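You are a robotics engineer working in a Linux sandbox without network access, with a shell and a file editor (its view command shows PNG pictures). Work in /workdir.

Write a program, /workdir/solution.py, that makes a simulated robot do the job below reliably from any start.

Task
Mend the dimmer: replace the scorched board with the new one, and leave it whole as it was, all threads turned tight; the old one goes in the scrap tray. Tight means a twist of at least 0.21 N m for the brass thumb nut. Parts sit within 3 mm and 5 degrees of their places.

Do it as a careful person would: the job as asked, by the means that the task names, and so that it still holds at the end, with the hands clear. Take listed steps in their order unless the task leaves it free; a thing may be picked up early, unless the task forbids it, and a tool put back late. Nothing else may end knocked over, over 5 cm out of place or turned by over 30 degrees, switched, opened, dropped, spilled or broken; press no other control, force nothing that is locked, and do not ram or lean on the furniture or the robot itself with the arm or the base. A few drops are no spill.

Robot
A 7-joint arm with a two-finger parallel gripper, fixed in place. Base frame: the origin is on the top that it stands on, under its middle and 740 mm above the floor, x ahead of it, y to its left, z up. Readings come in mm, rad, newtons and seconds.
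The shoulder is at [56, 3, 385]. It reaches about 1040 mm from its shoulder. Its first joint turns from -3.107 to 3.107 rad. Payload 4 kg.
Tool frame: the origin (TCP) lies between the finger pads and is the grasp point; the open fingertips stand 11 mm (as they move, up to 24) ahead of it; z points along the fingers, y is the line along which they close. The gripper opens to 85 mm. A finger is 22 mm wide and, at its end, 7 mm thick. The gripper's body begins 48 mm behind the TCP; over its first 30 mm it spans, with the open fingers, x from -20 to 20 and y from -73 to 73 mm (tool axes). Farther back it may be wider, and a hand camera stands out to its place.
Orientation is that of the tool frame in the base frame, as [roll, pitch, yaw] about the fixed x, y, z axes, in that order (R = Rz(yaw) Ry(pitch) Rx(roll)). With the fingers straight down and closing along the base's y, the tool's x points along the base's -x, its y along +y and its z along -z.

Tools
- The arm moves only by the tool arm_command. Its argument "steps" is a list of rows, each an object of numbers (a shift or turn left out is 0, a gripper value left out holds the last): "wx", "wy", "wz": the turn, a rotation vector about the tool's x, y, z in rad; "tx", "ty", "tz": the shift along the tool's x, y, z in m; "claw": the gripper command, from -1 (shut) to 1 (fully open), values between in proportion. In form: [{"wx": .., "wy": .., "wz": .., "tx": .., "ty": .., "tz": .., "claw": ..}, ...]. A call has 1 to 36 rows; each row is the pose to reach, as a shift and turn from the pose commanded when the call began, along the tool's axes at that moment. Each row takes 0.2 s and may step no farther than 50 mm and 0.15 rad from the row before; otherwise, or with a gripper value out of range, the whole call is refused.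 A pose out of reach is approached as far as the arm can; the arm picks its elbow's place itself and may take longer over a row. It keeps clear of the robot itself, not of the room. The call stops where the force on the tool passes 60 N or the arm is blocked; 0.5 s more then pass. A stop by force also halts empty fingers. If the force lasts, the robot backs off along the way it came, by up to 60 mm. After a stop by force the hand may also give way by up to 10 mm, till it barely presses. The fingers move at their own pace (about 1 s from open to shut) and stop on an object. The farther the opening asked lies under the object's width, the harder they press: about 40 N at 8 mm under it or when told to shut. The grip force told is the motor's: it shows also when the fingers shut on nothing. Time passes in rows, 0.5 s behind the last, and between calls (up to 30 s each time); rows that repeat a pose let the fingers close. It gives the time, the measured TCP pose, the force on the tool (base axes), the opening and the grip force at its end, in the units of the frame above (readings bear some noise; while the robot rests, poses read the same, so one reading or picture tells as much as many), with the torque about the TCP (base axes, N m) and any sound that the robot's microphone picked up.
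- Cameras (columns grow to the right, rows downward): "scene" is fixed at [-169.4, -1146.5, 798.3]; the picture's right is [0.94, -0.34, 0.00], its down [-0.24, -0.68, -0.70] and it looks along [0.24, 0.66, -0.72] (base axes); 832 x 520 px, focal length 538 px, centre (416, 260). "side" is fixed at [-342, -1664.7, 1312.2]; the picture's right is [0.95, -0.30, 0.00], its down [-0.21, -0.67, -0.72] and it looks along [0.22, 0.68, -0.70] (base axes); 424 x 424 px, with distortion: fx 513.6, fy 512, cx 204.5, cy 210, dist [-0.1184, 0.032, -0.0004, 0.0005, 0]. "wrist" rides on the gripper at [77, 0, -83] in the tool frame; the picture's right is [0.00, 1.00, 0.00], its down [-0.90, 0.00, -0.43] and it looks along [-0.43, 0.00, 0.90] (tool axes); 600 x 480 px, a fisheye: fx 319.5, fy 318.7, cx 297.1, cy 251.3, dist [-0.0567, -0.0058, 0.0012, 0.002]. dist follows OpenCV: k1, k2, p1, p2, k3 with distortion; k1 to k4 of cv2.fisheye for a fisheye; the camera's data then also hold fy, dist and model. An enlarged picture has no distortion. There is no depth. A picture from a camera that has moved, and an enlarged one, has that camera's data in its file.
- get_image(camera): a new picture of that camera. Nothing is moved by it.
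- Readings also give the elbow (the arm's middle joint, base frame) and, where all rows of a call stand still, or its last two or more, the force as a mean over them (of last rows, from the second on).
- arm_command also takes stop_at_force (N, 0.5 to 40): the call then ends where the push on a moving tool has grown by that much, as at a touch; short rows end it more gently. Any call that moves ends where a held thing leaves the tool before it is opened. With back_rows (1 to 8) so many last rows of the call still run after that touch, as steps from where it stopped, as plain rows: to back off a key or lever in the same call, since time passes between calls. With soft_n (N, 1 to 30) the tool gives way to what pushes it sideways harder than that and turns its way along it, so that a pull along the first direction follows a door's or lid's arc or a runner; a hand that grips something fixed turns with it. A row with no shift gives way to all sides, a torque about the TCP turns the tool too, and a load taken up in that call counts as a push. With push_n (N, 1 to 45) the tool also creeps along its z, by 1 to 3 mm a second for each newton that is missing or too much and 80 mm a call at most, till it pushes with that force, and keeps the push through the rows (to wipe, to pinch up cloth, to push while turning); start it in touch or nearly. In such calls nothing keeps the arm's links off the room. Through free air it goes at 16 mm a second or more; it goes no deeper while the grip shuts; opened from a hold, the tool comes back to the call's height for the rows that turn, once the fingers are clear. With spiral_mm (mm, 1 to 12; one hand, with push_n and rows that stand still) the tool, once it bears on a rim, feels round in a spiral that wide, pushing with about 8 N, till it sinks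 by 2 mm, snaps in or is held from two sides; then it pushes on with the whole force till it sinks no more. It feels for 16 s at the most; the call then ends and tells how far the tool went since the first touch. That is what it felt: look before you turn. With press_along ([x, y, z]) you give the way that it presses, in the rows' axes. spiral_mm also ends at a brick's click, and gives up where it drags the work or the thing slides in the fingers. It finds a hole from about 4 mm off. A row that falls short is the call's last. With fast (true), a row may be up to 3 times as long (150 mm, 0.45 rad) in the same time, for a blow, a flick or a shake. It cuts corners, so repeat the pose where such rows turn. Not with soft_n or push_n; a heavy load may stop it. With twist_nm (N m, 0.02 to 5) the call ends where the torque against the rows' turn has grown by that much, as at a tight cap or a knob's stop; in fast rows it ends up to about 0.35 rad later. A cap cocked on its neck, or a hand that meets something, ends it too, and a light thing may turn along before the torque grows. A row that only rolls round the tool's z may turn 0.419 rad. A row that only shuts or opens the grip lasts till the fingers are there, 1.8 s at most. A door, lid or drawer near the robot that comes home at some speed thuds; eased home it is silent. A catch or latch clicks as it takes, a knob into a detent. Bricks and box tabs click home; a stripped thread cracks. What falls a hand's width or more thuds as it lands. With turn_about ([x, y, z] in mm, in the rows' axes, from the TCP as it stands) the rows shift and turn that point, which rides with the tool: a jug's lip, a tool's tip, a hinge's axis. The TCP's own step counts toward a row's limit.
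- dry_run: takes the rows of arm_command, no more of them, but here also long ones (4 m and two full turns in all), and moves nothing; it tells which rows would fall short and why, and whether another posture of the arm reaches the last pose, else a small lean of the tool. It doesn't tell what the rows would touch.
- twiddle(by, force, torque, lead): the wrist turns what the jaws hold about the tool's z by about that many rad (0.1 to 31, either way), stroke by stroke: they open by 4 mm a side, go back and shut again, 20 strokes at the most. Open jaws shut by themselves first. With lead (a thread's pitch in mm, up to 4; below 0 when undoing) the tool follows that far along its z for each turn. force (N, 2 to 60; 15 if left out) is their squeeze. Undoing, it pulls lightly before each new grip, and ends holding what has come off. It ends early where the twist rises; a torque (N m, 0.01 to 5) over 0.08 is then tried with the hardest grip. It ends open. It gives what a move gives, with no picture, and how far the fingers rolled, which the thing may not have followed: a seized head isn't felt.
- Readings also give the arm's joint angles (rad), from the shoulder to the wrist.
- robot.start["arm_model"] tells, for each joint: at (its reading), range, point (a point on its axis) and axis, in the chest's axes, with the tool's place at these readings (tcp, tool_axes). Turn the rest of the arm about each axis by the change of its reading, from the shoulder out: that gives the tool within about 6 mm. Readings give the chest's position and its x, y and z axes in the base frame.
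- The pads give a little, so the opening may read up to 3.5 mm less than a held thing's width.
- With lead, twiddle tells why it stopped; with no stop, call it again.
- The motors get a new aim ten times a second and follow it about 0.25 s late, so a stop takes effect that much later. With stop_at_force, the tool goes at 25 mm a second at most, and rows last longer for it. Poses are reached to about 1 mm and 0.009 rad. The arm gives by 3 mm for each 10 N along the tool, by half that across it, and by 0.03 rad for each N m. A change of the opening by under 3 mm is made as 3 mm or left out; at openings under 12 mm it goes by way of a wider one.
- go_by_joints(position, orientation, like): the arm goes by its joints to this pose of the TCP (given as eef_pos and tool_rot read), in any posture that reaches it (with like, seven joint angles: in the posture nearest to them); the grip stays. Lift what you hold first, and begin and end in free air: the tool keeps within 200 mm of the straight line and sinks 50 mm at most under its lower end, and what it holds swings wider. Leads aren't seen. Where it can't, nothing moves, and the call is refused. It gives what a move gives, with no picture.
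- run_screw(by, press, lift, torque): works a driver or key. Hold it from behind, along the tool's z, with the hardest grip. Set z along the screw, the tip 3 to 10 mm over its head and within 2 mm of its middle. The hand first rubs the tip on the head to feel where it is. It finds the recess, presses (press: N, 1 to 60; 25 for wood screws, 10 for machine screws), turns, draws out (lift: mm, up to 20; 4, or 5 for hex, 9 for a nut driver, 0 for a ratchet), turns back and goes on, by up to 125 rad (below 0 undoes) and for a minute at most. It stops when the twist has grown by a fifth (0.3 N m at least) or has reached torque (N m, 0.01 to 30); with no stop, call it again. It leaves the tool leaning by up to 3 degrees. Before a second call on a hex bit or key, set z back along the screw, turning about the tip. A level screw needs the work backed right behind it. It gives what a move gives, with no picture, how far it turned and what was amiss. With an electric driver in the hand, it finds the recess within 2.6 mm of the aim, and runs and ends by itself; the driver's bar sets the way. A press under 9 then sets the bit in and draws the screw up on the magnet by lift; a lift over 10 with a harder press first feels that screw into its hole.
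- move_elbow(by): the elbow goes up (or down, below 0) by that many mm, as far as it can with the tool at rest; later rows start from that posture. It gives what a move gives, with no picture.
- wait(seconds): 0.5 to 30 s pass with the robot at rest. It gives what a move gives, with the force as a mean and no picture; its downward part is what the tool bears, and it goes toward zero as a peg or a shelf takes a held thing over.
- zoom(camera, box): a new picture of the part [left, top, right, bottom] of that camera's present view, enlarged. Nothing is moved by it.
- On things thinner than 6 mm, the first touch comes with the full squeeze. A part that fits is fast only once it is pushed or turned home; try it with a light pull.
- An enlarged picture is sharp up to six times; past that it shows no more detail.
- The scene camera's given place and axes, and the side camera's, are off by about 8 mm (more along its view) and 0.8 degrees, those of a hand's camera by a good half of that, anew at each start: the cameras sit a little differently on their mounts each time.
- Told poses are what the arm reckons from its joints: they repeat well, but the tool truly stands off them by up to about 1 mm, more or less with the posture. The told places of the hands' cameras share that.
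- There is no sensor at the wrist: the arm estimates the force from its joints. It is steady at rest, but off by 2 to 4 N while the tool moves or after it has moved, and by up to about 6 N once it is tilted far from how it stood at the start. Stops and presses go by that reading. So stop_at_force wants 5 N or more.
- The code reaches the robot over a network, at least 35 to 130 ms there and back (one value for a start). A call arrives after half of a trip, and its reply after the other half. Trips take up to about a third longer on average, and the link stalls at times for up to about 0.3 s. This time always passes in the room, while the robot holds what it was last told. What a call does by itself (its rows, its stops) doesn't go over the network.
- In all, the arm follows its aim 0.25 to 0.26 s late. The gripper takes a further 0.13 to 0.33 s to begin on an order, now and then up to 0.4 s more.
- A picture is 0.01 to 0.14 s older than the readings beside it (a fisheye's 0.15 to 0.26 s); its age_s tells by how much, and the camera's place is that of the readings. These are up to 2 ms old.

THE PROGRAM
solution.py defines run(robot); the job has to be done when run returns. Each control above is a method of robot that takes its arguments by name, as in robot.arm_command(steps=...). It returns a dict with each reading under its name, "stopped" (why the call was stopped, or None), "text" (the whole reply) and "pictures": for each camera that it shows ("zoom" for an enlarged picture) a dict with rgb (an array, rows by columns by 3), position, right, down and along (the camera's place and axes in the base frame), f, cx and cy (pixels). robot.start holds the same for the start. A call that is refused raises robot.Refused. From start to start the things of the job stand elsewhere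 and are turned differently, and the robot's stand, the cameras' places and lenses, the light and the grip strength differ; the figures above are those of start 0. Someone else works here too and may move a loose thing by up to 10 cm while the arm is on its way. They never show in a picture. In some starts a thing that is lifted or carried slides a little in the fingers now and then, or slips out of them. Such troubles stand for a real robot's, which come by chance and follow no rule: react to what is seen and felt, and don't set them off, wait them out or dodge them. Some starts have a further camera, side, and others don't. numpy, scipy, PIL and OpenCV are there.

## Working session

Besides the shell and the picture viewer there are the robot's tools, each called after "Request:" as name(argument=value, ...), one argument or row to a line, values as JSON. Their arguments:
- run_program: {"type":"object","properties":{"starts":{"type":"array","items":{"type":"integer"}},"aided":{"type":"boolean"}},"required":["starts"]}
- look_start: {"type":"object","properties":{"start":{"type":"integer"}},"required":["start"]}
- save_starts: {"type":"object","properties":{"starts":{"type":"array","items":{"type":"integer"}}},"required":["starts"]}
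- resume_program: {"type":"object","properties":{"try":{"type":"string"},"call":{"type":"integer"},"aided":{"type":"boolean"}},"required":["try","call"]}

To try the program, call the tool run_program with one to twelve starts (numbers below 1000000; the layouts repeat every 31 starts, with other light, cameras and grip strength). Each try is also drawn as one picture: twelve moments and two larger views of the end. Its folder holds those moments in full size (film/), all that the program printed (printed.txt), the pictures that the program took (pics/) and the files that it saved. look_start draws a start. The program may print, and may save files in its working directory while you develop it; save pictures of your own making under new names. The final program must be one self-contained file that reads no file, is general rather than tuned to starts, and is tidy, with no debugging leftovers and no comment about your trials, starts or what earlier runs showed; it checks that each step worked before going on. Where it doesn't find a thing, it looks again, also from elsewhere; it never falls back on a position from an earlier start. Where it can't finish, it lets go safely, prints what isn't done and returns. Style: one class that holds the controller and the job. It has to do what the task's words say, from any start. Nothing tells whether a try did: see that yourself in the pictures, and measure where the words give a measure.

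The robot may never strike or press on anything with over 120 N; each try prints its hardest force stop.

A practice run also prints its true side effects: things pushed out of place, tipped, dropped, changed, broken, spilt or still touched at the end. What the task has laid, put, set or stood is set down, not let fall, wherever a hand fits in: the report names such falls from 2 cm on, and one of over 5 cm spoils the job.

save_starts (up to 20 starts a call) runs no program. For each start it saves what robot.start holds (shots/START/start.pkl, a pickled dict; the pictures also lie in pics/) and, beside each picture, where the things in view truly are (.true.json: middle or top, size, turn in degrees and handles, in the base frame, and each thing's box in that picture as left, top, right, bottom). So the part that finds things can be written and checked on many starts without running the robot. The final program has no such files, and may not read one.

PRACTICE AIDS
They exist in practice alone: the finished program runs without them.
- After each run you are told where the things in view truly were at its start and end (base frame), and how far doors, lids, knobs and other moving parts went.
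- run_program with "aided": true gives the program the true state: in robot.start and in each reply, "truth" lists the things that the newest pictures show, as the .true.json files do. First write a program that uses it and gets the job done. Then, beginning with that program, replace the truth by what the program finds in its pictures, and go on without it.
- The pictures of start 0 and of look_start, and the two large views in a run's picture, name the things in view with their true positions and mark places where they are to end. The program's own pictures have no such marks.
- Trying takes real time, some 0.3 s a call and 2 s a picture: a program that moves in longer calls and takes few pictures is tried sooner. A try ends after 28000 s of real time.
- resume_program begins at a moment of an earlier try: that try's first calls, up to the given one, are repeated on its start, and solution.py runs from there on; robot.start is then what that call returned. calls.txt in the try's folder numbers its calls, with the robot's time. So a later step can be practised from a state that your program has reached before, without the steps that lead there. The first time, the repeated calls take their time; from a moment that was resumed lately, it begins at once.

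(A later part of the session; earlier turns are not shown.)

```bash
cd /workdir; cat src/c_arm.py src/d_survey.py
```

```text
class DimmerRepair:
    """Drives the arm through the repair. A step that goes wrong raises RuntimeError."""

    def __init__(self, robot):
        start = robot.start
        self.robot = robot
        self.shoulder = np.r_[start["arm_model"]["point"][0][:2], 0] + start["chest position"]
        self.offsets = [np.zeros(3)]
        self.note(start)
        self.lens = make_view(start["pictures"]["wrist"])
        self.offsets = [self.lens.told[:3, 3] - carry(self.tool, CAMERA)]
        self.note(start)
        self.camera, self.mount = inv(self.tool) @ self.lens.told, np.zeros(6)
        self.aim, self.opening = self.tool, 85
        self.at, self.mounted = {}, set(SEATS) - {"new board"}
        self.spots, self.claims = {}, {}
        self.held = self.hold = self.grasp = self.bias = None
        self.ground = np.zeros((2 * MAP_SPAN // CELL,) * 2, np.float32)
        self.mat = self.bench = self.ground > 0

    # ------------------------------------------------------------------------------- the arm

    def note(self, reply):
        """Keeps a reply's readings, with the tool's place as the wrist camera's data reckon it."""
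        place = reply["eef_pos"] + np.mean(self.offsets, axis=0)
        self.tool = frame(place, Rotation.from_euler("xyz", reply["tool_rot"]).as_rotvec())
        self.gap, self.joints, self.resting = reply["finger_gap"], reply["joint angles"], False
        return reply

    @staticmethod
    def rows(changes, opening):
        keys = ("tx", "ty", "tz", "wx", "wy", "wz", "claw")
        return [dict(zip(keys, np.r_[change[:3] / 1000, change[3:], opening / 42.5 - 1].tolist()))
                for change in changes]

    def send(self, changes, **options):
        """One call of the arm, to changes from the present aim; returns why it stopped, or None."""
        reply = self.note(self.robot.arm_command(steps=self.rows(changes, self.opening), **options))
        self.aim = nudged(self.aim, changes[-1])
        miss = change_between(self.aim, self.tool)
        if reply["stopped"] or "push_n" in options or norm(miss[:3]) > 3 or norm(miss[3:]) > 0.03:
            self.aim = self.tool
        return reply["stopped"] or ("it fell short" if norm(miss[:3]) > 8 else None)

    def follow(self, poses, **options):
        for first in range(0, len(poses), 20):
            changes = [change_between(self.aim, pose) for pose in poses[first:first + 20]]
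            if norm(changes[0][:3]) > 49 or norm(changes[0][3:]) > 0.149:
                changes.insert(0, changes[0] / 2)
            stopped = self.send(changes, **options)
            if stopped:
                return stopped
        return None

    @staticmethod
    def line(start, goal, step=45):
        change = change_between(start, goal)
        count = int(max(norm(change[:3]) / step, norm(change[3:]) / 0.135)) + 1
        return [nudged(start, change * (index + 1) / count) for index in range(count)]

    def move(self, goal):
        return self.follow(self.line(self.aim, goal))

    def creep(self, goal, force, step=2.5):
        """Goes straight and slowly, and stops where the push has grown by that force."""
        return self.follow(self.line(self.aim, goal, step), stop_at_force=force)

    def settle(self, goal):
        """Brings the tool exactly to a pose nearby, in free air."""
        for _ in range(4):
            if self.move(goal):
                raise RuntimeError("the hand was stopped on its approach")
            miss = change_between(self.aim, self.tool)
            if norm(miss[:2]) + 90 * abs(miss[5]) < 0.6 and norm(miss[3:5]) < 0.008:
                return
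            self.aim = nudged(self.aim, miss / 2)

    def jaws(self, opening):
        if opening != self.opening:
            self.opening = opening
            self.send([np.zeros(6)])

    def polar(self, pose):
        """A tool pose as bearing, radius, height, two tilts and roll, all seen from the shoulder."""
        x, y = pose[:2, 3] - self.shoulder[:2]
        bearing = np.arctan2(y, x)
        turn = Rotation.from_matrix((flat(yaw=-bearing) @ pose @ downward(0))[:3, :3])
        return np.r_[bearing, np.hypot(x, y), pose[2, 3], turn.as_euler("XYZ")]

    def from_polar(self, bearing, radius, height, *angles):
        turn = Rotation.from_euler("XYZ", angles).as_rotvec()
        return flat(*self.shoulder[:2], 0, bearing) @ frame((radius, 0, height), turn) @ downward(0)

    def crossing(self, goal):
        """A level way from above the aim to above the goal: straight, but wide of the stand, and
        rolling the way that keeps the last joint within its range."""
        start, end = self.polar(self.aim), self.polar(goal)
        start[5] = self.joints[6] + wrap(start[5] - self.joints[6])
        start[2] = end[2] = max(start[2], end[2])
        sweep = (end[0] - start[0]) / np.pi
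        count = 50
        for _ in range(2):
            shares = np.linspace(0, 1, count + 1)
            way = start + shares[:, None] * (end - start)
            chord = np.sinc(sweep) / (shares * np.sinc(shares * sweep) / end[1]
                                      + (1 - shares) * np.sinc((1 - shares) * sweep) / start[1])
            way[:, 1] = np.maximum(chord, min(start[1], end[1], 330))
            poses = [self.from_polar(*place) for place in way]
            steps = np.array([change_between(*pair) for pair in zip(poses, poses[1:])])
            pace = max(norm(steps[:, :3], axis=1).max() / 42, norm(steps[:, 3:], axis=1).max() / 0.13)
            count = int(pace * count) + 1
        return poses

    def route(self, goal):
        """The way to a goal: up, across just high enough to clear everything, and down."""
        poses, points = self.crossing(goal), self.load_points()
        heights = np.maximum(widened(self.heights(), 14), 45)
        for _ in range(3):
            lack = np.clip(12 - min(self.headroom(pose, points, heights) for pose in poses), 0, 120)
            poses = [self.reachable(raised(pose, lack)) for pose in poses]
        poses = [self.aim, *poses, goal]
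        return [pose for pair in zip(poses, poses[1:]) for pose in self.line(*pair)]

    def travel(self, goal):
        for _ in range(3):
            if abs(np.sin(self.joints[1]) * np.sin(self.joints[2])) > 0.4:
                self.note(self.robot.move_elbow(by=120))
            stopped = self.follow(self.route(goal))
            self.check_grip()
            if not stopped:
                return
        raise RuntimeError(f"the arm was stopped on its way ({stopped})")

    # ------------------------------------------------------------------------ room and reach

    def bodies(self, names):
        return [(self.at[name], body) for name in names for body in SHAPES[name]]

    def standing(self, *apart_from):
        """The names of the parts that stand on the bench or on the chassis."""
        return [name for name in self.at if name != self.held and name not in apart_from]

    def heights(self, *apart_from):
        """A map of how high things stand on the bench."""
        bodies = self.bodies(self.standing(*apart_from)) + [(flat(), body) for body in STAND]
        return stamp(self.ground.copy(), bodies, 2)

    def load_points(self):
        """Points on the hand and on what it holds, in the tool frame."""
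        points = hand_skin(round(self.gap))
        return np.r_[points, carry(self.hold, skin(SHAPES[self.held]))] if self.held else points

    @staticmethod
    def headroom(pose, points, heights):
        placed = carry(pose, points)
        return (placed[:, 2] - heights[cells(placed)]).min()

    def reachable(self, pose):
        """The tool pose, shifted toward or away from the shoulder if the wrist cannot get there."""
        wrist = carry(pose, WRIST) - self.shoulder
        out = norm(wrist[:2])
        limits = np.sqrt(np.maximum(WRIST_RANGE ** 2 - max(wrist[2], 0) ** 2, 0))
        return flat(*wrist[:2] * (np.clip(out, *limits) / out - 1)) @ pose

    def workable(self, pose, points, heights, rise=LIFT):
        """Whether the tool can stand at that pose, clear of everything, and go straight up."""
        return (all(distance(one, self.reachable(one)) < 0.01 for one in (pose, raised(pose, rise)))
                and abs(self.polar(pose)[5]) < 2.8 and self.headroom(pose, points, heights) > 1)

    # --------------------------------------------------------------------------------- looking

    def picture(self, points=None):
        """A wrist picture with the arm at rest, enlarged round the points where that helps."""
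        if not self.resting:
            self.note(self.robot.wait(seconds=0.5))
            self.resting = True
        limits = np.array(self.lens.usable.shape[::-1])
        low, high = np.zeros(2), limits
        if points is not None:
            self.lens.pose = nudged(self.tool @ self.camera, self.mount)
            pixels = project(self.lens, points)
            middle = np.clip((pixels.min(0) + pixels.max(0)) / 2, 50, limits - 50)
            half = np.maximum(np.ptp(pixels, axis=0) / 2 + 18, 50)
            low, high = np.maximum(middle - half, 0), np.minimum(middle + half, limits)
        rim = np.maximum(high - self.lens.centre, self.lens.centre - low) / self.lens.focal
        if (high - low).max() < 380 and norm(rim) < 0.95:
            box = np.r_[low, high].astype(int).tolist()
            shot = self.robot.zoom(camera="wrist", box=box)["pictures"]["zoom"]
        else:
            shot = self.robot.get_image(camera="wrist")["pictures"]["wrist"]
        view = make_view(shot, self.mount)
        view.tool = view.told @ inv(self.camera)
        view.tool[:3, 3] = view.told[:3, 3] - view.tool[:3, :3] @ CAMERA
        if len(self.offsets) < 12:
            self.offsets.append(view.tool[:3, 3] - self.tool[:3, 3] + np.mean(self.offsets, axis=0))
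        blank_out(view, view.tool, hand(self.gap)[:7])
        return view

    def surroundings(self):
        """A whole wrist picture in which what the hand holds does not count."""
        view = self.picture()
        if self.held:
            blank_out(view, view.tool @ self.hold, SHAPES[self.held])
        return view

    def viewpoint(self, name, ranges, yaws, sidesteps=(0,)):
        """A free tool pose from which the camera looks at the part, over the bench if it can be."""
        target = carry(self.at[name], (0, 0, size(name)[2] * (0.3 if name == "chassis" else 1)))
        heights, points = widened(self.heights(), 10), self.load_points()
        for limits in (heights + 999 * ~self.bench, heights):
            for length, lean, yaw, side in product(ranges, (0, 0.2, -0.2, 0.45, -0.4), yaws, sidesteps):
                tool = downward(yaw, lean)
                tool[:3, 3] = target - carry(tool @ self.camera, (side, -0.05 * length, length))
                if self.workable(raised(tool, -10), points, limits, 40):
                    return tool
        raise RuntimeError(f"there is no room to look at the {name}")

    def facing(self, name, turn=0):
        """Tool yaws to look at a part with: along it first, and the easiest on the wrist first."""
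        bearing = self.polar(self.at[name])[0]
        along = 0 if name in NUTS else wrap(2 * (heading(self.at[name]) - bearing)) / 2
        return bearing + along + turn + np.array([0, np.pi, -np.pi / 2, np.pi / 2])

    # ------------------------------------------------------------------------------ the survey

    @staticmethod
    def seen_as_mat(views, points):
        masks = [cv2.erode(colour_mask(view, "mat"), np.ones((3, 3), np.uint8)) for view in views]
        return np.any([sample(mask, project(view, points)) for mask, view in zip(masks, views)], axis=0)

    def map_mat(self, views):
        """Maps where the mat shows and, from its outline, the bench top."""
        mat = self.seen_as_mat(views, COARSE).astype(np.uint8)
        mat = cv2.morphologyEx(mat, cv2.MORPH_OPEN, np.ones((3, 3), np.uint8))
        _, labels, stats, _ = cv2.connectedComponentsWithStats(mat)
        areas = np.r_[0, stats[1:, cv2.CC_STAT_AREA]]
        large = (areas > 0.1 * areas.max())[labels]
        if not large.any():
            raise RuntimeError("the bench is not in sight")
        bench = cv2.fillConvexPoly(np.zeros_like(mat), cv2.convexHull(cv2.findNonZero(large * mat)), 1)
        self.mat, self.bench = (np.kron(image, np.ones((3, 3))) > 0 for image in (mat & bench, bench))

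    def map_heights(self, views):
        """Maps what else stands on the bench. Space counts as filled where no view shows the mat
        through it and filled space lies just below."""
        self.map_mat(views)
        known = self.bodies(self.standing()) + [(flat(), body) for body in STAND]
        known = stamp(np.zeros_like(self.ground), known, 22) > 0
        filled = (inland((inland(self.bench) > 12) & ~self.mat & ~known) > 7)[1::3, 1::3]
        allowed, tops = (self.bench & ~known)[1::3, 1::3], np.zeros(filled.shape, np.float32)
        for level in range(0, 290, 10):
            filled = (cv2.dilate(filled.astype(np.uint8), np.ones((3, 3), np.uint8)) > 0) & allowed
            filled[filled] = ~self.seen_as_mat(views, COARSE[filled] + (0, 0, level))
            tops[filled] = level + 10
        self.ground = widened(np.kron(cv2.medianBlur(tops, 3), np.ones((3, 3), np.float32)), 4)
        self.mat = (self.mat | known) & self.bench

    def overview(self):
        """Takes pictures from high up, spread over the part of the bench that is within reach."""
        scene = make_view(self.robot.get_image(camera="scene")["pictures"]["scene"])
        self.map_mat([scene])
        middle = self.polar(self.bench_middle())[0]
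        stations = [(self.from_polar(middle + side / radius, radius, 460, 0, 0, 0), lean)
                    for radius, lean in ((340, 0), (570, 0.45), (790, 0.45))
                    for side in (-285, -95, 95, 285)]
        views = []
        while True:
            depth = inland(self.bench)
            choices = [index for index, (camera, _) in enumerate(stations)
                       if depth[cells(camera[:3, 3])] > 90]
            if not choices:
                return views
            camera, lean = stations.pop(min(choices, key=lambda i: distance(stations[i][0], self.tool)))
            self.travel(camera @ frame(turn=(0, lean, 0)) @ flat(*-CAMERA))
            views.append(self.surroundings())
            self.map_mat([scene] + views)

    def bench_middle(self):
        return flat(*(np.argwhere(self.bench).mean(0) * CELL - MAP_SPAN))

    def assembly(self, name):
        """The parts that are looked for together with that one."""
        together = name == "chassis" or name in self.mounted
        return ["chassis", *sorted(self.mounted)] if together else [name]

    def spot(self, name, views, span):
        """Looks for a part, by its colours, within span of where it was last known."""
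        names = self.assembly(name)
        last = self.at[names[0]]
        yaws = np.arange(0, 360, 4) if names[0] in BOARDS else np.arange(-90, 90, 3)
        yaws = heading(last) + np.radians([0] if names[0] in NUTS else yaws)
        twins = [self.at[other] for pair in (NUTS, BOARDS) for other in pair
                 if names[0] in pair and other in self.standing(name)]
        bodies = [(inv(last) @ pose, body) for pose, body in self.bodies(names)]
        pose, score = search(views, bodies, last, span, yaws, twins)
        if score > 0.25 and mismatch(names[0], pose, last) > 9:
            self.update(names[0], pose)
        return score > 0.25

    def survey(self):
        """Finds the dimmer, the new board and the tray, and maps the bench round them."""
        self.at = {}
        views = self.overview()
        middle = self.bench_middle()
        self.at = {"bench": flat(), "tray": middle, "new board": middle}
        self.place_dimmer(middle)
        if not all(self.spot(name, views, 650) for name in ("chassis", "tray", "new board")):
            raise RuntimeError("the dimmer, the new board and the tray were not all found")
        self.map_heights(views)
        close_views = self.calibrate()
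        for view in views:
            view.pose = nudged(view.told, self.mount)
        self.map_heights(views)
        self.find_card_end(views + close_views)

    def place_dimmer(self, chassis):
        self.at.update({"chassis": chassis, **{name: chassis @ SEATS[name] for name in self.mounted}})

    def calibrate(self):
        """Works out how the wrist camera truly sits, from several looks at the closed dimmer."""
        self.locate("cover")
        model = SHAPES["cover"][:2] + [solid(x, 0, 76.4, 87, 28.9) for x in (-STUD_X, STUD_X)]
        bearing, views = self.polar(self.at["cover"])[0], []
        for turn, length, side in ((0, 340, 0), (-1, 230, 60), (-2.1, 210, 0), (-0.6, 260, -90),
                                   (0.5, 175, 0), (1.2, 250, 80), (2.1, 210, 0)):
            yaws = bearing + turn * np.array([1, 0.7, 0.4])
            self.travel(self.viewpoint("cover", (length, length + 50, 400), yaws, (side, 0)))
            views.append(self.picture(carry(self.at["cover"], corners("cover"))))
        for reach, doubt in ((12, (8, 8, 6, 0.02, 0.02, 0.03)), (2, (1, 1, 1, 0.005, 0.005, 0.005))):
            cover = self.at["cover"]
            fits = [(view, fit(view, model, cover, doubt, reach)) for view in views]
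            fits = [(view, result) for view, result in fits if result.quality > 0.55]
            if len(fits) < 5:
                raise RuntimeError("the dimmer did not show clearly enough to calibrate on")

            def misses(values):
                pose, parts = cover @ flat(*values[6:8], 0, values[8]), []
                for view in views:
                    view.pose = nudged(view.told, values[:6])
                for view, seen in fits:
                    error = project(view, carry(pose, seen.edges[:, :3])) - seen.pixels
                    parts.append((error * seen.normals).sum(1)[seen.found])
                return np.concatenate(parts)

            best = least_squares(misses, np.r_[self.mount, 0, 0, 0], loss="soft_l1", f_scale=0.3,
                                 x_scale=[1, 1, 1, 0.003, 0.003, 0.003, 1, 1, 0.003])
            if np.median(np.abs(misses(best.x))) > 0.4:
                raise RuntimeError("the looks at the dimmer do not agree")
            self.mount = best.x[:6]
            self.update("cover", cover @ flat(*best.x[6:8], 0, best.x[8]))
        return views

    def find_card_end(self, views):
        """Turns the chassis's frame so that the end with the yellow CARD END label is its -x."""
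        label = lattice(np.arange(-70, -34, 2), np.r_[-57:-44:2, 45:58:2], [24]).reshape(-1, 3)
        ways = [self.at["chassis"] @ flat(yaw=yaw) for yaw in (0, np.pi)]
        yellow = np.zeros(2)
        for (index, way), view in product(enumerate(ways), views):
            points = carry(way, label)
            shown = ~hidden(view.pose[:3, 3], points, self.bodies(self.mounted))
            yellow[index] += (sample(colour_mask(view, "yellow"), project(view, points)) * shown).sum()
        if yellow.max() < 20 + 3 * yellow.min():
            raise RuntimeError("the label at the card end was not seen")
        self.place_dimmer(ways[yellow.argmax()])

    def update(self, name, pose):
        """Notes a part's new pose; if a part of the dimmer has gone far, so has the rest."""
        shift = pose @ inv(self.at[name])
        shift[2, 3] = 0
        if name in ("chassis", "cover") or mismatch(name, shift @ self.at[name], self.at[name]) > 4:
            for part in self.assembly(name):
                self.at[part] = shift @ self.at[part]
        self.at[name] = pose

    def sight(self, name, pose, doubt=LEVEL, reach=6):
        """Fits a part, expected at that pose, to a new picture from where the arm stands."""
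        view = self.picture(carry(pose, corners(name)))
        others = self.bodies(self.standing(name))
        if self.held:
            others += [(view.tool @ self.hold, body) for body in SHAPES[self.held]]
        result = fit(view, SHAPES[name], pose, doubt, reach, others)
        if result.quality < 0.45:
            raise RuntimeError(f"the {name} does not show where it should")
        return result.pose

    def measure(self, name, reach=4):
        screwed_on = name in NUTS and name in self.mounted
        pose = self.sight(name, self.at[name], ON_THREAD if screwed_on else LEVEL, reach)
        if screwed_on:
            pose[2, 3] = SEATS[name][2, 3] + np.clip(pose[2, 3] - SEATS[name][2, 3], 0, THREAD_LENGTH + 2)
        self.update(name, pose)

    def locate(self, name):
        """Goes and finds out exactly where a part is now, looking past what the hand holds."""
        near = 190 if name in NUTS else 270
        sidesteps = {None: (0,), "cover": (170, -170)}.get(self.held, (110, -110))
        for extra, turn in ((0, 0), (0, 0), (60, 1.2), (0, 0), (60, -1.2), (0, 0)):
            if turn < 0 and not self.spot(name, self.overview(), 650):
                continue
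            ranges = near + extra + np.array([0, 60, 130])
            self.travel(self.viewpoint(name, ranges, self.facing(name, turn), sidesteps))
            expected = self.at[name]
            if self.spot(name, [self.surroundings()], 140) and distance(self.at[name], expected) < 40:
                with suppress(RuntimeError):
                    return self.measure(name, 9)
        raise RuntimeError(f"the {name} was not found")
```

```bash
cd /workdir; cat src/e_handle.py src/f_nuts.py src/g_job.py src/z_end.py
```

```text
    # -------------------------------------------------------------------------------- planning

    def free_spots(self, name):
        """Level poses on clear mat for a part to wait at, the roomiest and handiest first."""
        length, width, height = size(name)
        claimed = np.zeros_like(self.ground)
        for points in (points for other, points in self.claims.items() if other != name):
            claimed[cells(points[points[:, 2] < height + 8])] = 1
        depth = inland(self.bench)
        bare = self.mat & (depth > 20) & (self.heights(name) < 1)
        room, unclaimed = inland(bare), inland(bare & (widened(claimed, 6) < 1))
        places = COARSE[::3, ::3].reshape(-1, 3)
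        radii = norm(places[:, :2] - self.shoulder[:2], axis=1)
        places = places[(room[cells(places)] > width / 2) & (depth[cells(places)] > 90)
                        & (radii > 260) & (radii < 700)]
        footprint = filling(solid(0, 0, 0, 0, length, width), 12, [0])
        yaws = np.radians(np.arange(0, 360, 90 if name in NUTS else 10))
        under = cells(np.array([places[:, None] + carry(flat(yaw=yaw), footprint) for yaw in yaws]))
        margins, spare = room[under].min(2), unclaimed[under].min(2)
        costs = norm(places - self.at["chassis"][:3, 3], axis=1) - 10 * np.minimum(spare, 45)
        if name in self.spots:
            turns = np.abs(wrap(yaws - heading(self.spots[name])))[:, None]
            costs = norm(places - self.spots[name][:3, 3], axis=1) + 50 * turns
        rows, columns = np.nonzero(margins > 7)
        best = np.argsort((costs + 900 * (spare <= 7))[rows, columns])[:1500]
        return [flat(*places[columns[index]], yaws[rows[index]]) for index in best]

    def places(self, name, site):
        """The poses in which a part may be set down on the bench, the tray or the chassis."""
        if site == "bench":
            return self.free_spots(name)
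        if site == "tray":
            return [self.at[site] @ flat(x, 0, 4, yaw) for x in (0, -14, 14) for yaw in (0, np.pi)]
        seat = self.at[site] @ SEATS[name]
        if name not in NUTS:
            return [seat]
        poses = [seat @ flat(z=THREAD_LENGTH, yaw=yaw) for yaw in np.radians(np.arange(0, 360, 30))]
        return sorted(poses, key=lambda pose: abs(self.polar(pose @ self.grasp.pose)[5]))

    def plan(self, name, site):
        """The plainest grasp that serves both where the part is and on the site, with the site
        and the place on it. If no one grasp does, the part has to stop on the bench first."""
        here, there, choices = self.heights(), self.heights(name), grasps(name)
        if self.held:
            there, choices = there - 3, [SimpleNamespace(pose=inv(self.hold), width=self.grasp.width)]
        for stop in dict.fromkeys((site, "bench")):
            goals = self.places(name, stop)
            for grasp in choices:
                points = hand_skin(grasp.width + SPREAD)
                if self.held or self.workable(self.at[name] @ grasp.pose, points, here):
                    for goal in goals:
                        if self.workable(goal @ grasp.pose, points, there):
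                            return grasp, stop, goal
        raise RuntimeError(f"there is no way to move the {name}")

    def reserve(self):
        """Goes through the job in thought and claims the room that each move will need, so that
        no part is put down in the way of a later one."""
        closed, bare = self.at, self.ground
        order = (*NUTS, "cover", "bar", *BOARDS)
        for name in (*BOARDS, "cover", "bar", *NUTS):
            self.at = {part: closed[part] for part in closed if part not in order[:order.index(name)]}
            site = {"old board": "tray", "new board": "chassis"}.get(name, "bench")
            with suppress(RuntimeError):
                grasp, site, goal = self.plan(name, site)
                points = np.r_[carry(grasp.pose, hand_skin(grasp.width + SPREAD)), skin(SHAPES[name])]
                self.claims[name] = np.r_[carry(closed[name], points), carry(goal, points)]
                if site == "bench":
                    self.spots[name] = goal
                    self.ground = stamp(self.ground.copy(), [(goal, body) for body in SHAPES[name]], 6)
        self.at, self.ground = closed, bare

    # -------------------------------------------------------------------------------- handling

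    def check_grip(self):
        if self.held and abs(self.gap - self.grasp.width) > 5:
            name, last = self.held, self.tool @ self.hold
            self.at[name], self.held = flat(*last[:2, 3], 0, heading(last)), None
            raise RuntimeError(f"the {name} is not between the fingers")

    def seen_hold(self):
        """How the part appears to sit in the fingers now."""
        self.check_grip()
        view = self.picture(carry(self.tool @ self.hold, corners(self.held)))
        fits = [fit(view, SHAPES[self.held], view.tool @ self.hold, IN_HAND, reach,
                    pivot=view.tool @ flat(z=16)) for reach in (3, 10)]
        best = max(fits, key=lambda result: result.quality)
        if best.quality < 0.45:
            raise RuntimeError(f"the {self.held} does not show clearly in the fingers")
        return inv(view.tool) @ best.pose

    def check_hold(self):
        self.hold = self.seen_hold() @ self.bias

    def straddle(self, name, grasp):
        """Lowers the open fingers round a part, after a last look at it from close by."""
        self.jaws(grasp.width + SPREAD)
        self.travel(raised(self.at[name] @ grasp.pose, HOVER))
        self.measure(name)
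        tool = self.at[name] @ grasp.pose
        self.settle(raised(tool, 28))
        if self.creep(tool, 10, 5) and distance(self.tool, tool) > 2:
            raise RuntimeError(f"something is in the way of the fingers at the {name}")
        self.settle(tool)

    def take(self, name, grasp):
        """Notes that the shut fingers hold the part, and by how much the camera misjudges that."""
        miss = change_between(self.at[name] @ grasp.pose, self.tool) * (1, 0, 1, 0, 1, 0)
        self.held, self.grasp, self.hold = name, grasp, inv(nudged(grasp.pose, miss))
        self.mounted.discard(name)
        self.bias = np.eye(4)
        seen = self.seen_hold()
        if mismatch(name, seen, self.hold) < 3:
            self.bias = inv(seen) @ self.hold

    def pick(self, name, grasp):
        """Grips a part and lifts it: off its guides gently, off the bench backing away first."""
        on_bench = self.at[name][2, 3] < 2
        self.straddle(name, grasp)
        self.jaws(0)
        self.take(name, grasp)
        if on_bench:
            self.move(raised(self.aim, 5))
            self.move(flat(*-32 * self.aim[:2, 2]) @ self.aim)
        elif self.creep(raised(self.aim, ENTRY[name] + 3), 25, 5):
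            self.check_grip()
            raise RuntimeError(f"the {name} is stuck")
        self.check_hold()
        if not on_bench:
            self.move(raised(self.aim, STUD_TOP + 15 - (self.tool @ self.hold)[2, 3]))

    def lower(self, goal, entry):
        """Lowers the held part till it bears; entry is the height at which it meets its guides."""
        def above(height):
            return raised(goal, height) @ inv(self.hold)

        def gap():
            return (self.tool @ self.hold)[2, 3] - goal[2, 3]

        if self.creep(above(entry + 4), 9, 5):
            raise RuntimeError(f"something is in the way of the {self.held}")
        self.settle(above(entry + 4))
        for _ in range(3):
            bears = self.creep(raised(self.aim, -gap() - 4.5), 5, 1.25)
            self.check_grip()
            if not bears:
                raise RuntimeError(f"the {self.held} found nothing to rest on")
            if entry and gap() > 0.9:
                self.send([np.zeros(6)] * 3, push_n=6, spiral_mm=3, press_along=(-self.aim[2, :3]).tolist())
            if gap() < 0.9 or not entry:
                return

    def set_down(self, site):
        """Puts the held part down on the site, lets go, and checks that it sits there."""
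        name = self.held
        if site != "bench":
            self.locate("cover" if name in NUTS else "bar" if name == "cover" else site)
        _, site, goal = self.plan(name, site)
        guided = site == "chassis"
        self.travel(raised(goal, STUD_TOP + 30 - goal[2, 3] if guided else HOVER) @ inv(self.hold))
        self.check_hold()
        if guided and name in NUTS:
            goal = raised(self.sight("stud", raised(goal, -THREAD_LENGTH), reach=3), THREAD_LENGTH)
        self.lower(goal, ENTRY[name] * guided)
        self.check_hold()
        if mismatch(name, self.tool @ self.hold, goal) > (3 if guided else 8):
            raise RuntimeError(f"the {name} did not go down into its place")
        self.jaws(self.grasp.width + SPREAD)
        self.at[name], self.held = goal, None
        self.move(raised(self.aim, HOVER))
        seen = self.sight(name, goal, ON_THREAD if name in NUTS else ASKEW, 4)
        if guided and mismatch(name, seen, goal) > 3:
            self.at[name] = seen
            raise RuntimeError(f"the {name} does not sit in its place")
        if guided:
            self.mounted.add(name)
        return site

    def transfer(self, name, site):
        for _ in range(3):
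            if not self.held:
                self.locate(name)
                self.pick(name, self.plan(name, site)[0])
            if self.set_down(site) == site:
                return
        raise RuntimeError(f"the {name} could not be brought to the {site}")

    # -------------------------------------------------------------------------------- the nuts

    def take_stance(self, name, way):
        """Straddles a nut at the start of the longest stroke that the hand can make round it,
        leaning as little as its reach allows. Returns the grasp and the stroke's angle."""
        heights, points = self.heights(), hand_skin(size(name)[0] + SPREAD)
        yaws = self.polar(self.at[name])[0] + way * np.linspace(-2.3, 2.3, 24)
        poses = [flat(*self.at[name][:3, 3], yaw) for yaw in yaws]
        for grasp in (grasp for grasp in grasps(name) if grasp.yaw == 0):
            free = [self.workable(pose @ grasp.pose, points, heights, HOVER + 10) for pose in poses]
            arcs = [list(arc) for usable, arc in groupby(range(len(free)), free.__getitem__) if usable]
            arc = max(arcs, key=len, default=[])
            if len(arc) > 10:
                self.at[name] = poses[arc[0]]
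                self.straddle(name, grasp)
                return grasp, yaws[arc[-1]] - yaws[arc[0]]
        raise RuntimeError(f"there is no room to turn the {name}")

    def swing(self, name, angle, opening, rise=0, **options):
        """Sets the fingers, then swings the tool round the nut's axis, anticlockwise from above."""
        centre = carry(inv(self.aim), self.at[name][:3, 3])
        upright = self.aim[2, 2] < -0.999
        axis = np.array([0, 0, -1]) if upright else self.aim[2, :3]
        count = int(abs(angle) / (0.41 if upright else 0.14)) + 1
        changes = []
        for share in np.arange(count + 1) / count:
            turn = axis * angle * share
            orbit = 0 if upright else centre - Rotation.from_rotvec(turn).apply(centre)
            changes.append(np.r_[orbit + axis * rise * share, turn])
        self.opening, self.at[name] = opening, raised(self.at[name], rise)
        stopped = self.send(changes, **options)
        if stopped and not options:
            raise RuntimeError(f"the hand was stopped at the {name} ({stopped})")
        if opening < size(name)[0] and abs(self.gap - size(name)[0]) > 5:
            raise RuntimeError(f"the fingers missed the {name}")
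        return stopped

    def backed_off(self, name):
        """How far a nut is above its seat."""
        return self.at[name][2, 3] - SEATS[name][2, 3]

    def unscrew(self, name):
        """Turns a nut off its thread, stroke by stroke, and lifts it off the stud."""
        self.locate(name)
        grasp, stroke = self.take_stance(name, 1)
        advance = PITCH * stroke / (2 * np.pi)
        for _ in range(int((THREAD_LENGTH + 4) / advance)):
            self.swing(name, stroke, 0, np.clip(THREAD_LENGTH - self.backed_off(name), 0, advance))
            if self.backed_off(name) > THREAD_LENGTH - 0.01:
                gripped = self.aim
                if not self.creep(raised(gripped, ENTRY[name] + 4), 7):
                    self.at[name] = self.tool @ inv(grasp.pose)
                    return self.take(name, grasp)
                self.move(gripped)
            self.swing(name, -stroke, grasp.width + 9)
        raise RuntimeError(f"the {name} did not come off")

    def tighten(self, name):
        """Runs a nut down with a light grip, then turns it tight with the hardest one."""
        grasp, stroke = self.take_stance(name, -1)
        advance = PITCH * -stroke / (2 * np.pi)
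        for _ in range(int((self.backed_off(name) + 1) / advance) + 1):
            self.swing(name, stroke, grasp.width - 3, -np.clip(self.backed_off(name), 0, advance))
            self.swing(name, -stroke, grasp.width + 9)
        self.move(raised(self.aim, HOVER))
        self.take_stance(name, -1)
        if self.backed_off(name) > 1.5:
            raise RuntimeError(f"the {name} has not run down to the cover")
        start = self.aim
        for _ in range(4):
            tight = self.swing(name, -1.9, 0, twist_nm=TWIST)
            self.jaws(grasp.width + 9)
            self.settle(start)
            if tight:
                self.swing(name, -1, 0)
                self.jaws(grasp.width + SPREAD)
                return self.move(raised(self.aim, HOVER))
        raise RuntimeError(f"the {name} turns without getting tight")

    # --------------------------------------------------------------------------------- the job

    def take_off(self, name):
        if name in NUTS and name in self.mounted:
            self.unscrew(name)
        if name in BOARDS:
            self.mounted.discard(name)
        self.transfer(name, "tray" if name in BOARDS else "bench")

    def put_on(self, name):
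        if name not in self.mounted:
            self.transfer(name, "chassis")
        if name in NUTS:
            self.tighten(name)
        self.claims.pop(name, None)

    def back_off(self):
        """Frees the hand from whatever it is at, without letting go of a part that it carries."""
        with suppress(RuntimeError, self.robot.Refused):
            self.check_grip()
        if not self.held:
            self.jaws(max(self.opening, 50))
        self.creep(self.reachable(raised(self.aim, 40)), 25, 5)

    def persist(self, step, *arguments):
        """Tries a step till it has worked, a few times at most; tells whether it has."""
        for _ in range(6):
            try:
                step(*arguments)
                return True
            except (RuntimeError, self.robot.Refused) as trouble:
                print(f"Trouble: {trouble}.")
                self.back_off()
        return False

    def run(self):
        steps = [("find the parts", self.survey), ("plan where parts can wait", self.reserve),
                 *[(f"take the {name} out", self.take_off, name)
                   for name in (*NUTS, "cover", "bar", "old board")],
                 *[(f"put the {name} in", self.put_on, name)
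                   for name in ("new board", "bar", "cover", *NUTS)]]
        while steps and self.persist(*steps[0][1:]):
            steps.pop(0)
        if self.held:
            self.persist(self.set_down, "bench")
        self.back_off()
        print("Not done: " + "; ".join(step[0] for step in steps) if steps else "The dimmer is mended.")

def run(robot):
    DimmerRepair(robot).run()
```

```bash
cd /workdir; cat dbg.py devsol.py lg.py x2.py ed.py build.sh; sed -n 1,200p dv.py; cat offplan.py qs.py kin.py
```

```text
"""development wrapper: logs every call and saves pictures with their context"""
import time,pickle,traceback,sys,os,builtins
import numpy as np, cv2
import main as M
np.set_printoptions(suppress=True,linewidth=220,precision=2)
T0=time.time(); LOG=None; JOB=None; N=[0]; TRUTH={}
def log(*a): print('[%4.0f]'%(time.time()-T0),*a,file=LOG,flush=True)
def xyy(T): return np.r_[T[:3,3],np.degrees(M.heading(T))]
def tilt(T): return np.degrees(np.arccos(min(1,abs(T[2,2]))))
class Spy:
    def __init__(s,r): s.r=r; s.start=r.start; s.Refused=r.Refused; s.n=0; s.truth=r.start.get('truth'); s.t=0
    def __getattr__(s,k):
        f=getattr(s.r,k)
        def g(**kw):
            s.n+=1
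            try: r=f(**kw)
            except s.Refused as e: log('REFUSED',k,e); raise
            if r.get('truth'): s.truth=r['truth']
            s.t=r.get('time',s.t)
            if k in('get_image','zoom'): s.pic=list(r['pictures'].values())[0]; s.pic_truth=r.get('truth')
            elif k=='dry_run': log('  #%d dry'%s.n,r['text'][:200].replace('\n',' | '))
            elif k!='wait':
                ex=[x[:150] for x in r['text'].split('\n') if not x.startswith(("joints allow",'time','eef_pos','tool_rot','force:','torque:','finger_gap','grip_force','joint angles','elbow','chest','mean force'))]
                log('  #%d %s'%(s.n,k[:7]),len(kw.get('steps',[])),{a:b for a,b in kw.items() if a!='steps'} or '','t',r['time'],r['eef_pos'],'F',r['force'],'gap',r['finger_gap'],r['grip_force'],'q',np.array(r['joint angles']),ex or '')
            return r
        return g
def traced(cls,names):
    for n in names:
        if not hasattr(cls,n): continue
        def mk(n,f):
            def g(self,*a,**k):
                log(n,*[xyy(x) if isinstance(x,np.ndarray) and x.shape==(4,4) else x for x in a if isinstance(x,(str,int,float,np.ndarray))])
                try: return f(self,*a,**k)
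                except RuntimeError as e: log('!!',n,'raised',e); raise
            return g
        setattr(cls,n,mk(n,getattr(cls,n)))
def install(robot):
    global LOG,JOB
    LOG=open('log.txt','w'); spy=Spy(robot); C=M.DimmerRepair
    traced(C,'survey calibrate reserve locate pick set_down unscrew tighten take_stance put_on take_off back_off'.split())
    pic=C.picture
    def picture(self,points=None):
        v=pic(self,points); N[0]+=1; v.id=N[0]
        p=dict(spy.pic); p['rgb']=cv2.imencode('.jpg',p['rgb'],[cv2.IMWRITE_JPEG_QUALITY,97,cv2.IMWRITE_JPEG_SAMPLING_FACTOR,cv2.IMWRITE_JPEG_SAMPLING_FACTOR_444])[1]
        pickle.dump(dict(pic=p,tool=v.tool,gap=self.gap,mount=self.mount,at=dict(self.at),held=self.held,hold=self.hold,mounted=set(self.mounted),truth=spy.pic_truth,call=spy.n,more={k:v for k,v in vars(self).items() if k in('grasp','opening','aim','spots','bias')}),open('p%03d.pkl'%v.id,'wb'))
        return v
    C.picture=picture
    fit,search=M.fit,M.search
    def fit2(view,bodies,pose,doubt,reach=6,others=(),pivot=None):
        t=time.time(); r=fit(view,bodies,pose,doubt,reach,others,pivot)
        name=next((k for k,b in M.SHAPES.items() if b is bodies),'?'); name={'first nut':'nut','old board':'board'}.get(name,name)
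        c=M.change_between(pose,r.pose)
        log(' fit p%03d'%view.id,name,'HELD' if pivot is not None else '','q %.2f n %d'%(r.quality,len(getattr(r,'edges',[]))),xyy(r.pose),'change',np.r_[c[:3],np.degrees(c[3:])])
        with open('fits.pkl','ab') as f: pickle.dump(dict(id=view.id,name=name,pose=r.pose,prior=pose,doubt=doubt,reach=reach,others=list(others),pivot=pivot,q=r.quality,bodies=bodies),f)
        return r
    def search2(views,bodies,near,span,*a,**k):
        t=time.time(); p,s=search(views,bodies,near,span,*a,**k); log(' search',[getattr(v,'id',0) for v in views],len(bodies),span,'score %.2f'%s,xyy(p),'was',xyy(near),'%.1fs'%(time.time()-t)); return p,s
    M.fit,M.search=fit2,search2
    send=C.send
    def send2(self,changes,**o):
        aim=M.nudged(self.aim,changes[-1]); r=send(self,changes,**o); c=M.change_between(aim,self.tool)
        print('          miss',np.r_[aim[:3,:3]@c[:3],1000*aim[:3,:3]@c[3:]].round(1),file=LOG); return r
    C.send=send2
    return spy
def state(job,name='state'):
    pickle.dump({k:v for k,v in vars(job).items() if k not in('robot','lens','views')},open(name+'.pkl','wb'))
def revive(robot,run,n):
    """the job as it stood at picture n of that run (resume at the call printed by callof)"""
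    spy=install(robot); j=M.DimmerRepair.__new__(M.DimmerRepair)
    vars(j).update(pickle.load(open('/workdir/runs/%s/state.pkl'%run,'rb')))
    d=pickle.load(open('/workdir/runs/%s/p%03d.pkl'%(run,n),'rb'))
    for k in ('mount','at','held','hold','mounted'): setattr(j,k,d[k])
    j.robot=spy; j.lens=M.make_view(robot.get_image(camera='wrist')['pictures']['wrist'])
    j.note(robot.wait(seconds=0.5)); j.aim=j.tool; j.opening=0 if j.held else round(j.gap)
    if j.held: j.grasp=min(M.grasps(j.held),key=lambda g:np.abs((g.pose@j.hold-np.eye(4))*[100,100,100,1]).sum())
    vars(j).update(d.get('more',{}))
    return j
import sys; sys.path.insert(0,'/workdir')
import dbg, main as M
def run(robot):
    spy=dbg.install(robot); j=M.DimmerRepair(spy)
    try: j.run()
    finally: dbg.state(j)
import sys,re
# compact log viewer: lg.py run from_pattern nlines [skip]
L=open('runs/%s/log.txt'%sys.argv[1]).read().split('\n'); out=[]
for l in L:
    if l.strip().startswith('miss'):
        if out: out[-1]+=' m'+re.sub(r'\s+',' ',l.strip()[4:])
        continue
    l=re.sub(r'^\[ *\d+\] ','',l); l=re.sub(r' q \[[^\]]*\]','',l) if '-q' not in sys.argv else l
    l=re.sub(r'\s+',' ',l).replace('arm_com ','').replace("{'stop_at_force': ",'{F').replace(', ',',').replace('[ ','[').replace(' ]',']'); out.append(l)
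A=[a for a in sys.argv if a!='-q']
idx=[i for i,l in enumerate(out) if re.search(A[2],l)]; i=idx[int(A[4]) if len(A)>4 else 0]; n=int(A[3])
for l in (out[i:i+n] if n>0 else out[max(0,i+n):i+1]): print(l[:250])
import sys; sys.path.insert(0,'/workdir')
import dbg, main as M, numpy as np
from main import *
def yaw(robot):
    t=robot.get_image(camera='wrist')['truth']
    return [(o['middle'],o.get('turn',o.get('turn_deg'))) for o in t if 'nut' in o.get('name','')] if isinstance(t,list) else str(t)[:600]
def run(robot):
    j=dbg.revive(robot,'018_start9',108); name='second nut'
    print(str(robot.get_image(camera='wrist')['truth'])[:700])
    for tw in (0.3,0.2,0.1):
        a=j.aim; s=j.send([np.r_[0,0,0,0,0,0.38*k] for k in range(6)],twist_nm=tw); print('air',tw,s,change_between(a,j.tool)[5].round(2)); j.move(a)
    grasp,stroke=j.take_stance(name,-1); j.jaws(0); a=j.aim
    for k in range(14):
        r=j.note(j.robot.arm_command(steps=j.rows([np.r_[0,0,0,0,0,0.02]]*3,0)))
        t=robot.get_image(camera='wrist')['truth']
        print(k,'tool %.1f'%np.degrees(change_between(a,j.tool)[5]),'torque',r['torque'],[[v for kk,v in o.items() if 'turn' in kk] for o in t if 'nut' in str(o)[:80]])
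    j.jaws(50)
def sub(f,a,b,n=1):
    f='/workdir/src/'+{'a':'a_head','b':'b_sight','c':'c_arm','d':'d_survey','e':'e_handle','f':'f_nuts','g':'g_job'}[f]+'.py' if len(f)==1 else f
    s=open(f).read(); assert s.count(a)==n,(f,a,s.count(a)); open(f,'w').write(s.replace(a,b))
cd /workdir && cat src/*.py > main.py
"""dev helpers for the new run format"""
import pickle,glob,json,os,sys
from main import *
from mont import mont
np.set_printoptions(suppress=True,linewidth=200,precision=2)
def xyy(T): return np.r_[T[:3,3],np.degrees(heading(T))]
def load(run,n,mount=None):
    d=pickle.load(open('runs/%s/p%03d.pkl'%(run,n),'rb'))
    p=dict(d['pic']); p['rgb']=cv2.imdecode(p['rgb'],1)
    v=make_view(p,d['mount'] if mount is None else mount); v.d=d; v.rgb=p['rgb']; v.tool=d['tool']; v.id=n
    blank_out(v,v.tool,hand(d['gap'])[:7]); return v
def fits(run):
    out=[]
    with open('runs/%s/fits.pkl'%run,'rb') as f:
        while True:
            try: out.append(pickle.load(f))
            except EOFError: return out
def draw(v,f=None,w=600,txt=''):
    im=np.ascontiguousarray(v.rgb[:,:,::-1]).copy(); scale=w/im.shape[1]
    cs,_=cv2.findContours(v.usable,cv2.RETR_LIST,cv2.CHAIN_APPROX_SIMPLE); cv2.drawContours(im,cs,-1,(255,255,0),1)
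    im=cv2.resize(im,None,fx=scale,fy=scale,interpolation=cv2.INTER_CUBIC if scale>1 else cv2.INTER_AREA)
    for g in ([] if f is None else f if isinstance(f,list) else [f]):
      if hasattr(g,'edges'):
        for u,ok in zip(project(v,carry(g.pose,g.edges[:,:3])),g.found):
            cv2.circle(im,tuple(int(x) for x in ((u+.5)*scale-.5)*16),18,(255,0,255) if ok else (0,0,255),-1,cv2.LINE_AA,4)
      txt+=' %.2f'%g.quality
    cv2.putText(im,'%s'%v.id+txt,(6,22),0,.7,(0,255,255),2)
    return im
def refit(run,f):
    v=load(run,f['id']); b=f['bodies'] if f['name']=='?' else SHAPES[{'nut':'first nut','board':'old board'}.get(f['name'],f['name'])]
    return v,fit(v,b,f['prior'],f['doubt'],f['reach'],f['others'],f['pivot'])
def showfits(run,ids,cols=3,w=600):
    ims=[]; F=fits(run)
    for i in ids:
        fs=[f for f in F if f['id']==i]
        if fs: rs=[refit(run,f) for f in fs]; ims.append(draw(rs[0][0],[r[1] for r in rs],w))
        else: ims.append(draw(load(run,i),None,w))
    mont(ims,cols,'v/a.png',w)
def topmap(S,extra=()):
    g=S['ground']; im=np.zeros(g.shape+(3,),np.uint8); im[S['bench']]=(70,70,70); im[S['mat']]=(140,90,50)
    h=stamp(g.copy(),[(S['at'][n],b) for n in S['at'] for b in SHAPES[n]]+[(flat(),b) for b in STAND],0)
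    im[h>0]=cv2.applyColorMap(np.clip(h*.85,0,255).astype(np.uint8),cv2.COLORMAP_TURBO)[h>0]
    for p in extra: cv2.circle(im,tuple(int(c) for c in cells(np.array(p[:3],float))[::-1]),4,(255,255,255),-1)
    return im
if __name__=='__main__':
    showfits(sys.argv[1],[int(x) for x in sys.argv[4:]],int(sys.argv[2]),int(sys.argv[3]))
from dv import *
import time
def job(r):
    s=int(r.split('start')[1])
    class R: start=pickle.load(open('shots/%d/start.pkl'%(s%31),'rb'))
    j=DimmerRepair(R); S=pickle.load(open('runs/%s/state.pkl'%r,'rb')); 
    for k in('at','ground','mat','bench','mounted'): setattr(j,k,S[k])
    return j
if __name__=='__main__':
  ims=[]
  for r in sys.argv[1:]:
    j=job(r); p=j.plan; out=[]; tools=[]
    def plan(n,site):
        try: g,stop,goal=p(n,site)
        except RuntimeError: out.append(n+' NONE'); raise
        out.append('%s:%s l%.0f y%.0f'%(n[:5],stop[:2],np.degrees(np.arccos(-g.pose[2,2])),np.degrees(g.yaw))); return g,stop,goal
    j.plan=plan; t=time.time(); j.reserve()
    j.straddle=lambda *a:0
    for n in NUTS:
        try: g,st=j.take_stance(n,1); out.append('l%.0f s%.1f'%(np.degrees(np.arccos(-g.pose[2,2])),st))
        except RuntimeError: out.append('NO STANCE')
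    print(r[-7:],*out,'%.0fs'%(time.time()-t),sep=' | ')
    S=dict(vars(j)); S['at']=dict(j.at); im=topmap(S)
    for n,P in j.spots.items():
        q=np.stack(cells(carry(P,corners(n))[[0,2,6,4]])[::-1],-1); cv2.polylines(im,[q.astype(np.int32)],True,(0,255,255),2)
    for n,P in j.claims.items(): im[cells(P[P[:,2]<100])]=255
    m=np.argwhere(S['bench']).mean(0).astype(int); m=np.clip((m+510)//2,330,690); m=np.array(cells(j.at['chassis'][:3,3])).clip(260,760); im=np.ascontiguousarray(im[m[0]-260:m[0]+260,m[1]-260:m[1]+260]); cv2.putText(im,r.split('start')[1],(10,40),0,1.4,(255,255,255),2); ims.append(im)
  mont(ims,4,'v/a.png',440)
import sys,re,numpy as np
# posture trace: prints calls at which the posture is off
for run in sys.argv[2:]:
    L=open('runs/%s/log.txt'%run).read().split('\n'); ctx=''; last=None; out=[]
    for l in L:
        m=re.search(r'#(\d+) (\w+).* t \S+ (\[[^\]]*\]) F.* q \[([^\]]*)\]',l)
        if not m:
            if re.match(r'\[ *\d+\] [a-z]',l): ctx=l[7:40]
            continue
        q=np.array(m.group(4).split(),float); bad=abs(np.sin(q[1])*np.sin(q[2]))>float(sys.argv[1]) or abs(q[4])>1.2 or abs(q[6])>2.5 or q[5]<0.3
        if bad and (last is None or np.abs(q-last).max()>0.6): out.append('  #%s %s %s %s | %s'%(m.group(1),m.group(2)[:6],m.group(3),q,ctx)); last=q
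        if not bad: last=None
    print(run,len(out)); print('\n'.join(out[:9]))
import numpy as np,pickle,json
from scipy.spatial.transform import Rotation as Rot
def fk(m,q,chest):
    P=np.array(m['point']);A=np.array(m['axis']);A=A/np.linalg.norm(A,axis=1)[:,None];R=np.eye(3);t=np.zeros(3);pts=[]
    for i in range(7):
        pts.append(R@P[i]+t+chest)
        Ri=Rot.from_rotvec(A[i]*(q[i]-m['at'][i])).as_matrix()
        t=t+R@(P[i]-Ri@P[i]);R=R@Ri
    return R@np.array(m['tcp'])+t+chest,R@np.array(m['tool_axes']).T,pts
if __name__=='__main__':
  for s in range(31):
    d=pickle.load(open(f'shots/{s}/start.pkl','rb'));m=d['arm_model'];ch=np.array(d['chest position'])
    t=json.load(open(f'shots/{s}/pics/000_scene.true.json'))['things']
    b=np.array(m['point'][0][:2])
    rad=lambda n:[int(np.linalg.norm(np.array(x.get('centre',x.get('top')))[:2]-b)) for x in t if x['name']==n]
    rel=lambda n:[int((x['yaw']-np.degrees(np.arctan2(*(np.array(x.get('centre',x.get('top')))[:2]-b)[::-1]))+180)%360-180) for x in t if x['name']==n]
    print(s,b,'nuts',rad('brass thumb nut'),rel('dimmer chassis'),'board',rad('new board'),rel('new board'),'tray',rad('scrap'),rel('scrap'))
  for q4 in (0.035,0.2,0.4,0.6,2.3,2.4,2.53):
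    p,R,pts=fk(m,[0,0.5,0,q4,0,0.5,0],ch); print(q4,np.linalg.norm(pts[5]-pts[1]),np.round(pts[5]),np.round(pts[1]))
```

```bash
cd /workdir; ls runs | tail -30; nproc; free -g; cat runs/023_start4/printed.txt | tail -30
```

```text
016_start3
016_start5
016_start7
016_start9
017_start1
017_start22
017_start7
017_start9
018_start0
018_start1
018_start22
018_start3
018_start7
018_start9
019_start0
020_start1
021_start22
022_start9
023_start1
023_start10
023_start11
023_start12
023_start13
023_start2
023_start22
023_start3
023_start4
023_start5
023_start6
023_start8
2
               total        used        free      shared  buff/cache   available
Mem:               3           0           3           0           0           3
Swap:              0           0           0
Trouble: something is in the way of the cover.
Trouble: something is in the way of the cover.
Trouble: something is in the way of the cover.
Trouble: something is in the way of the cover.
Trouble: something is in the way of the cover.
Trouble: something is in the way of the cover.
Trouble: something is in the way of the cover.
Trouble: something is in the way of the cover.
Trouble: something is in the way of the cover.
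Trouble: something is in the way of the cover.
Trouble: something is in the way of the cover.
Trouble: something is in the way of the cover.
Not done: take the cover out; take the bar out; take the old board out; put the new board in; put the bar in; put the cover in; put the first nut in; put the second nut in
```

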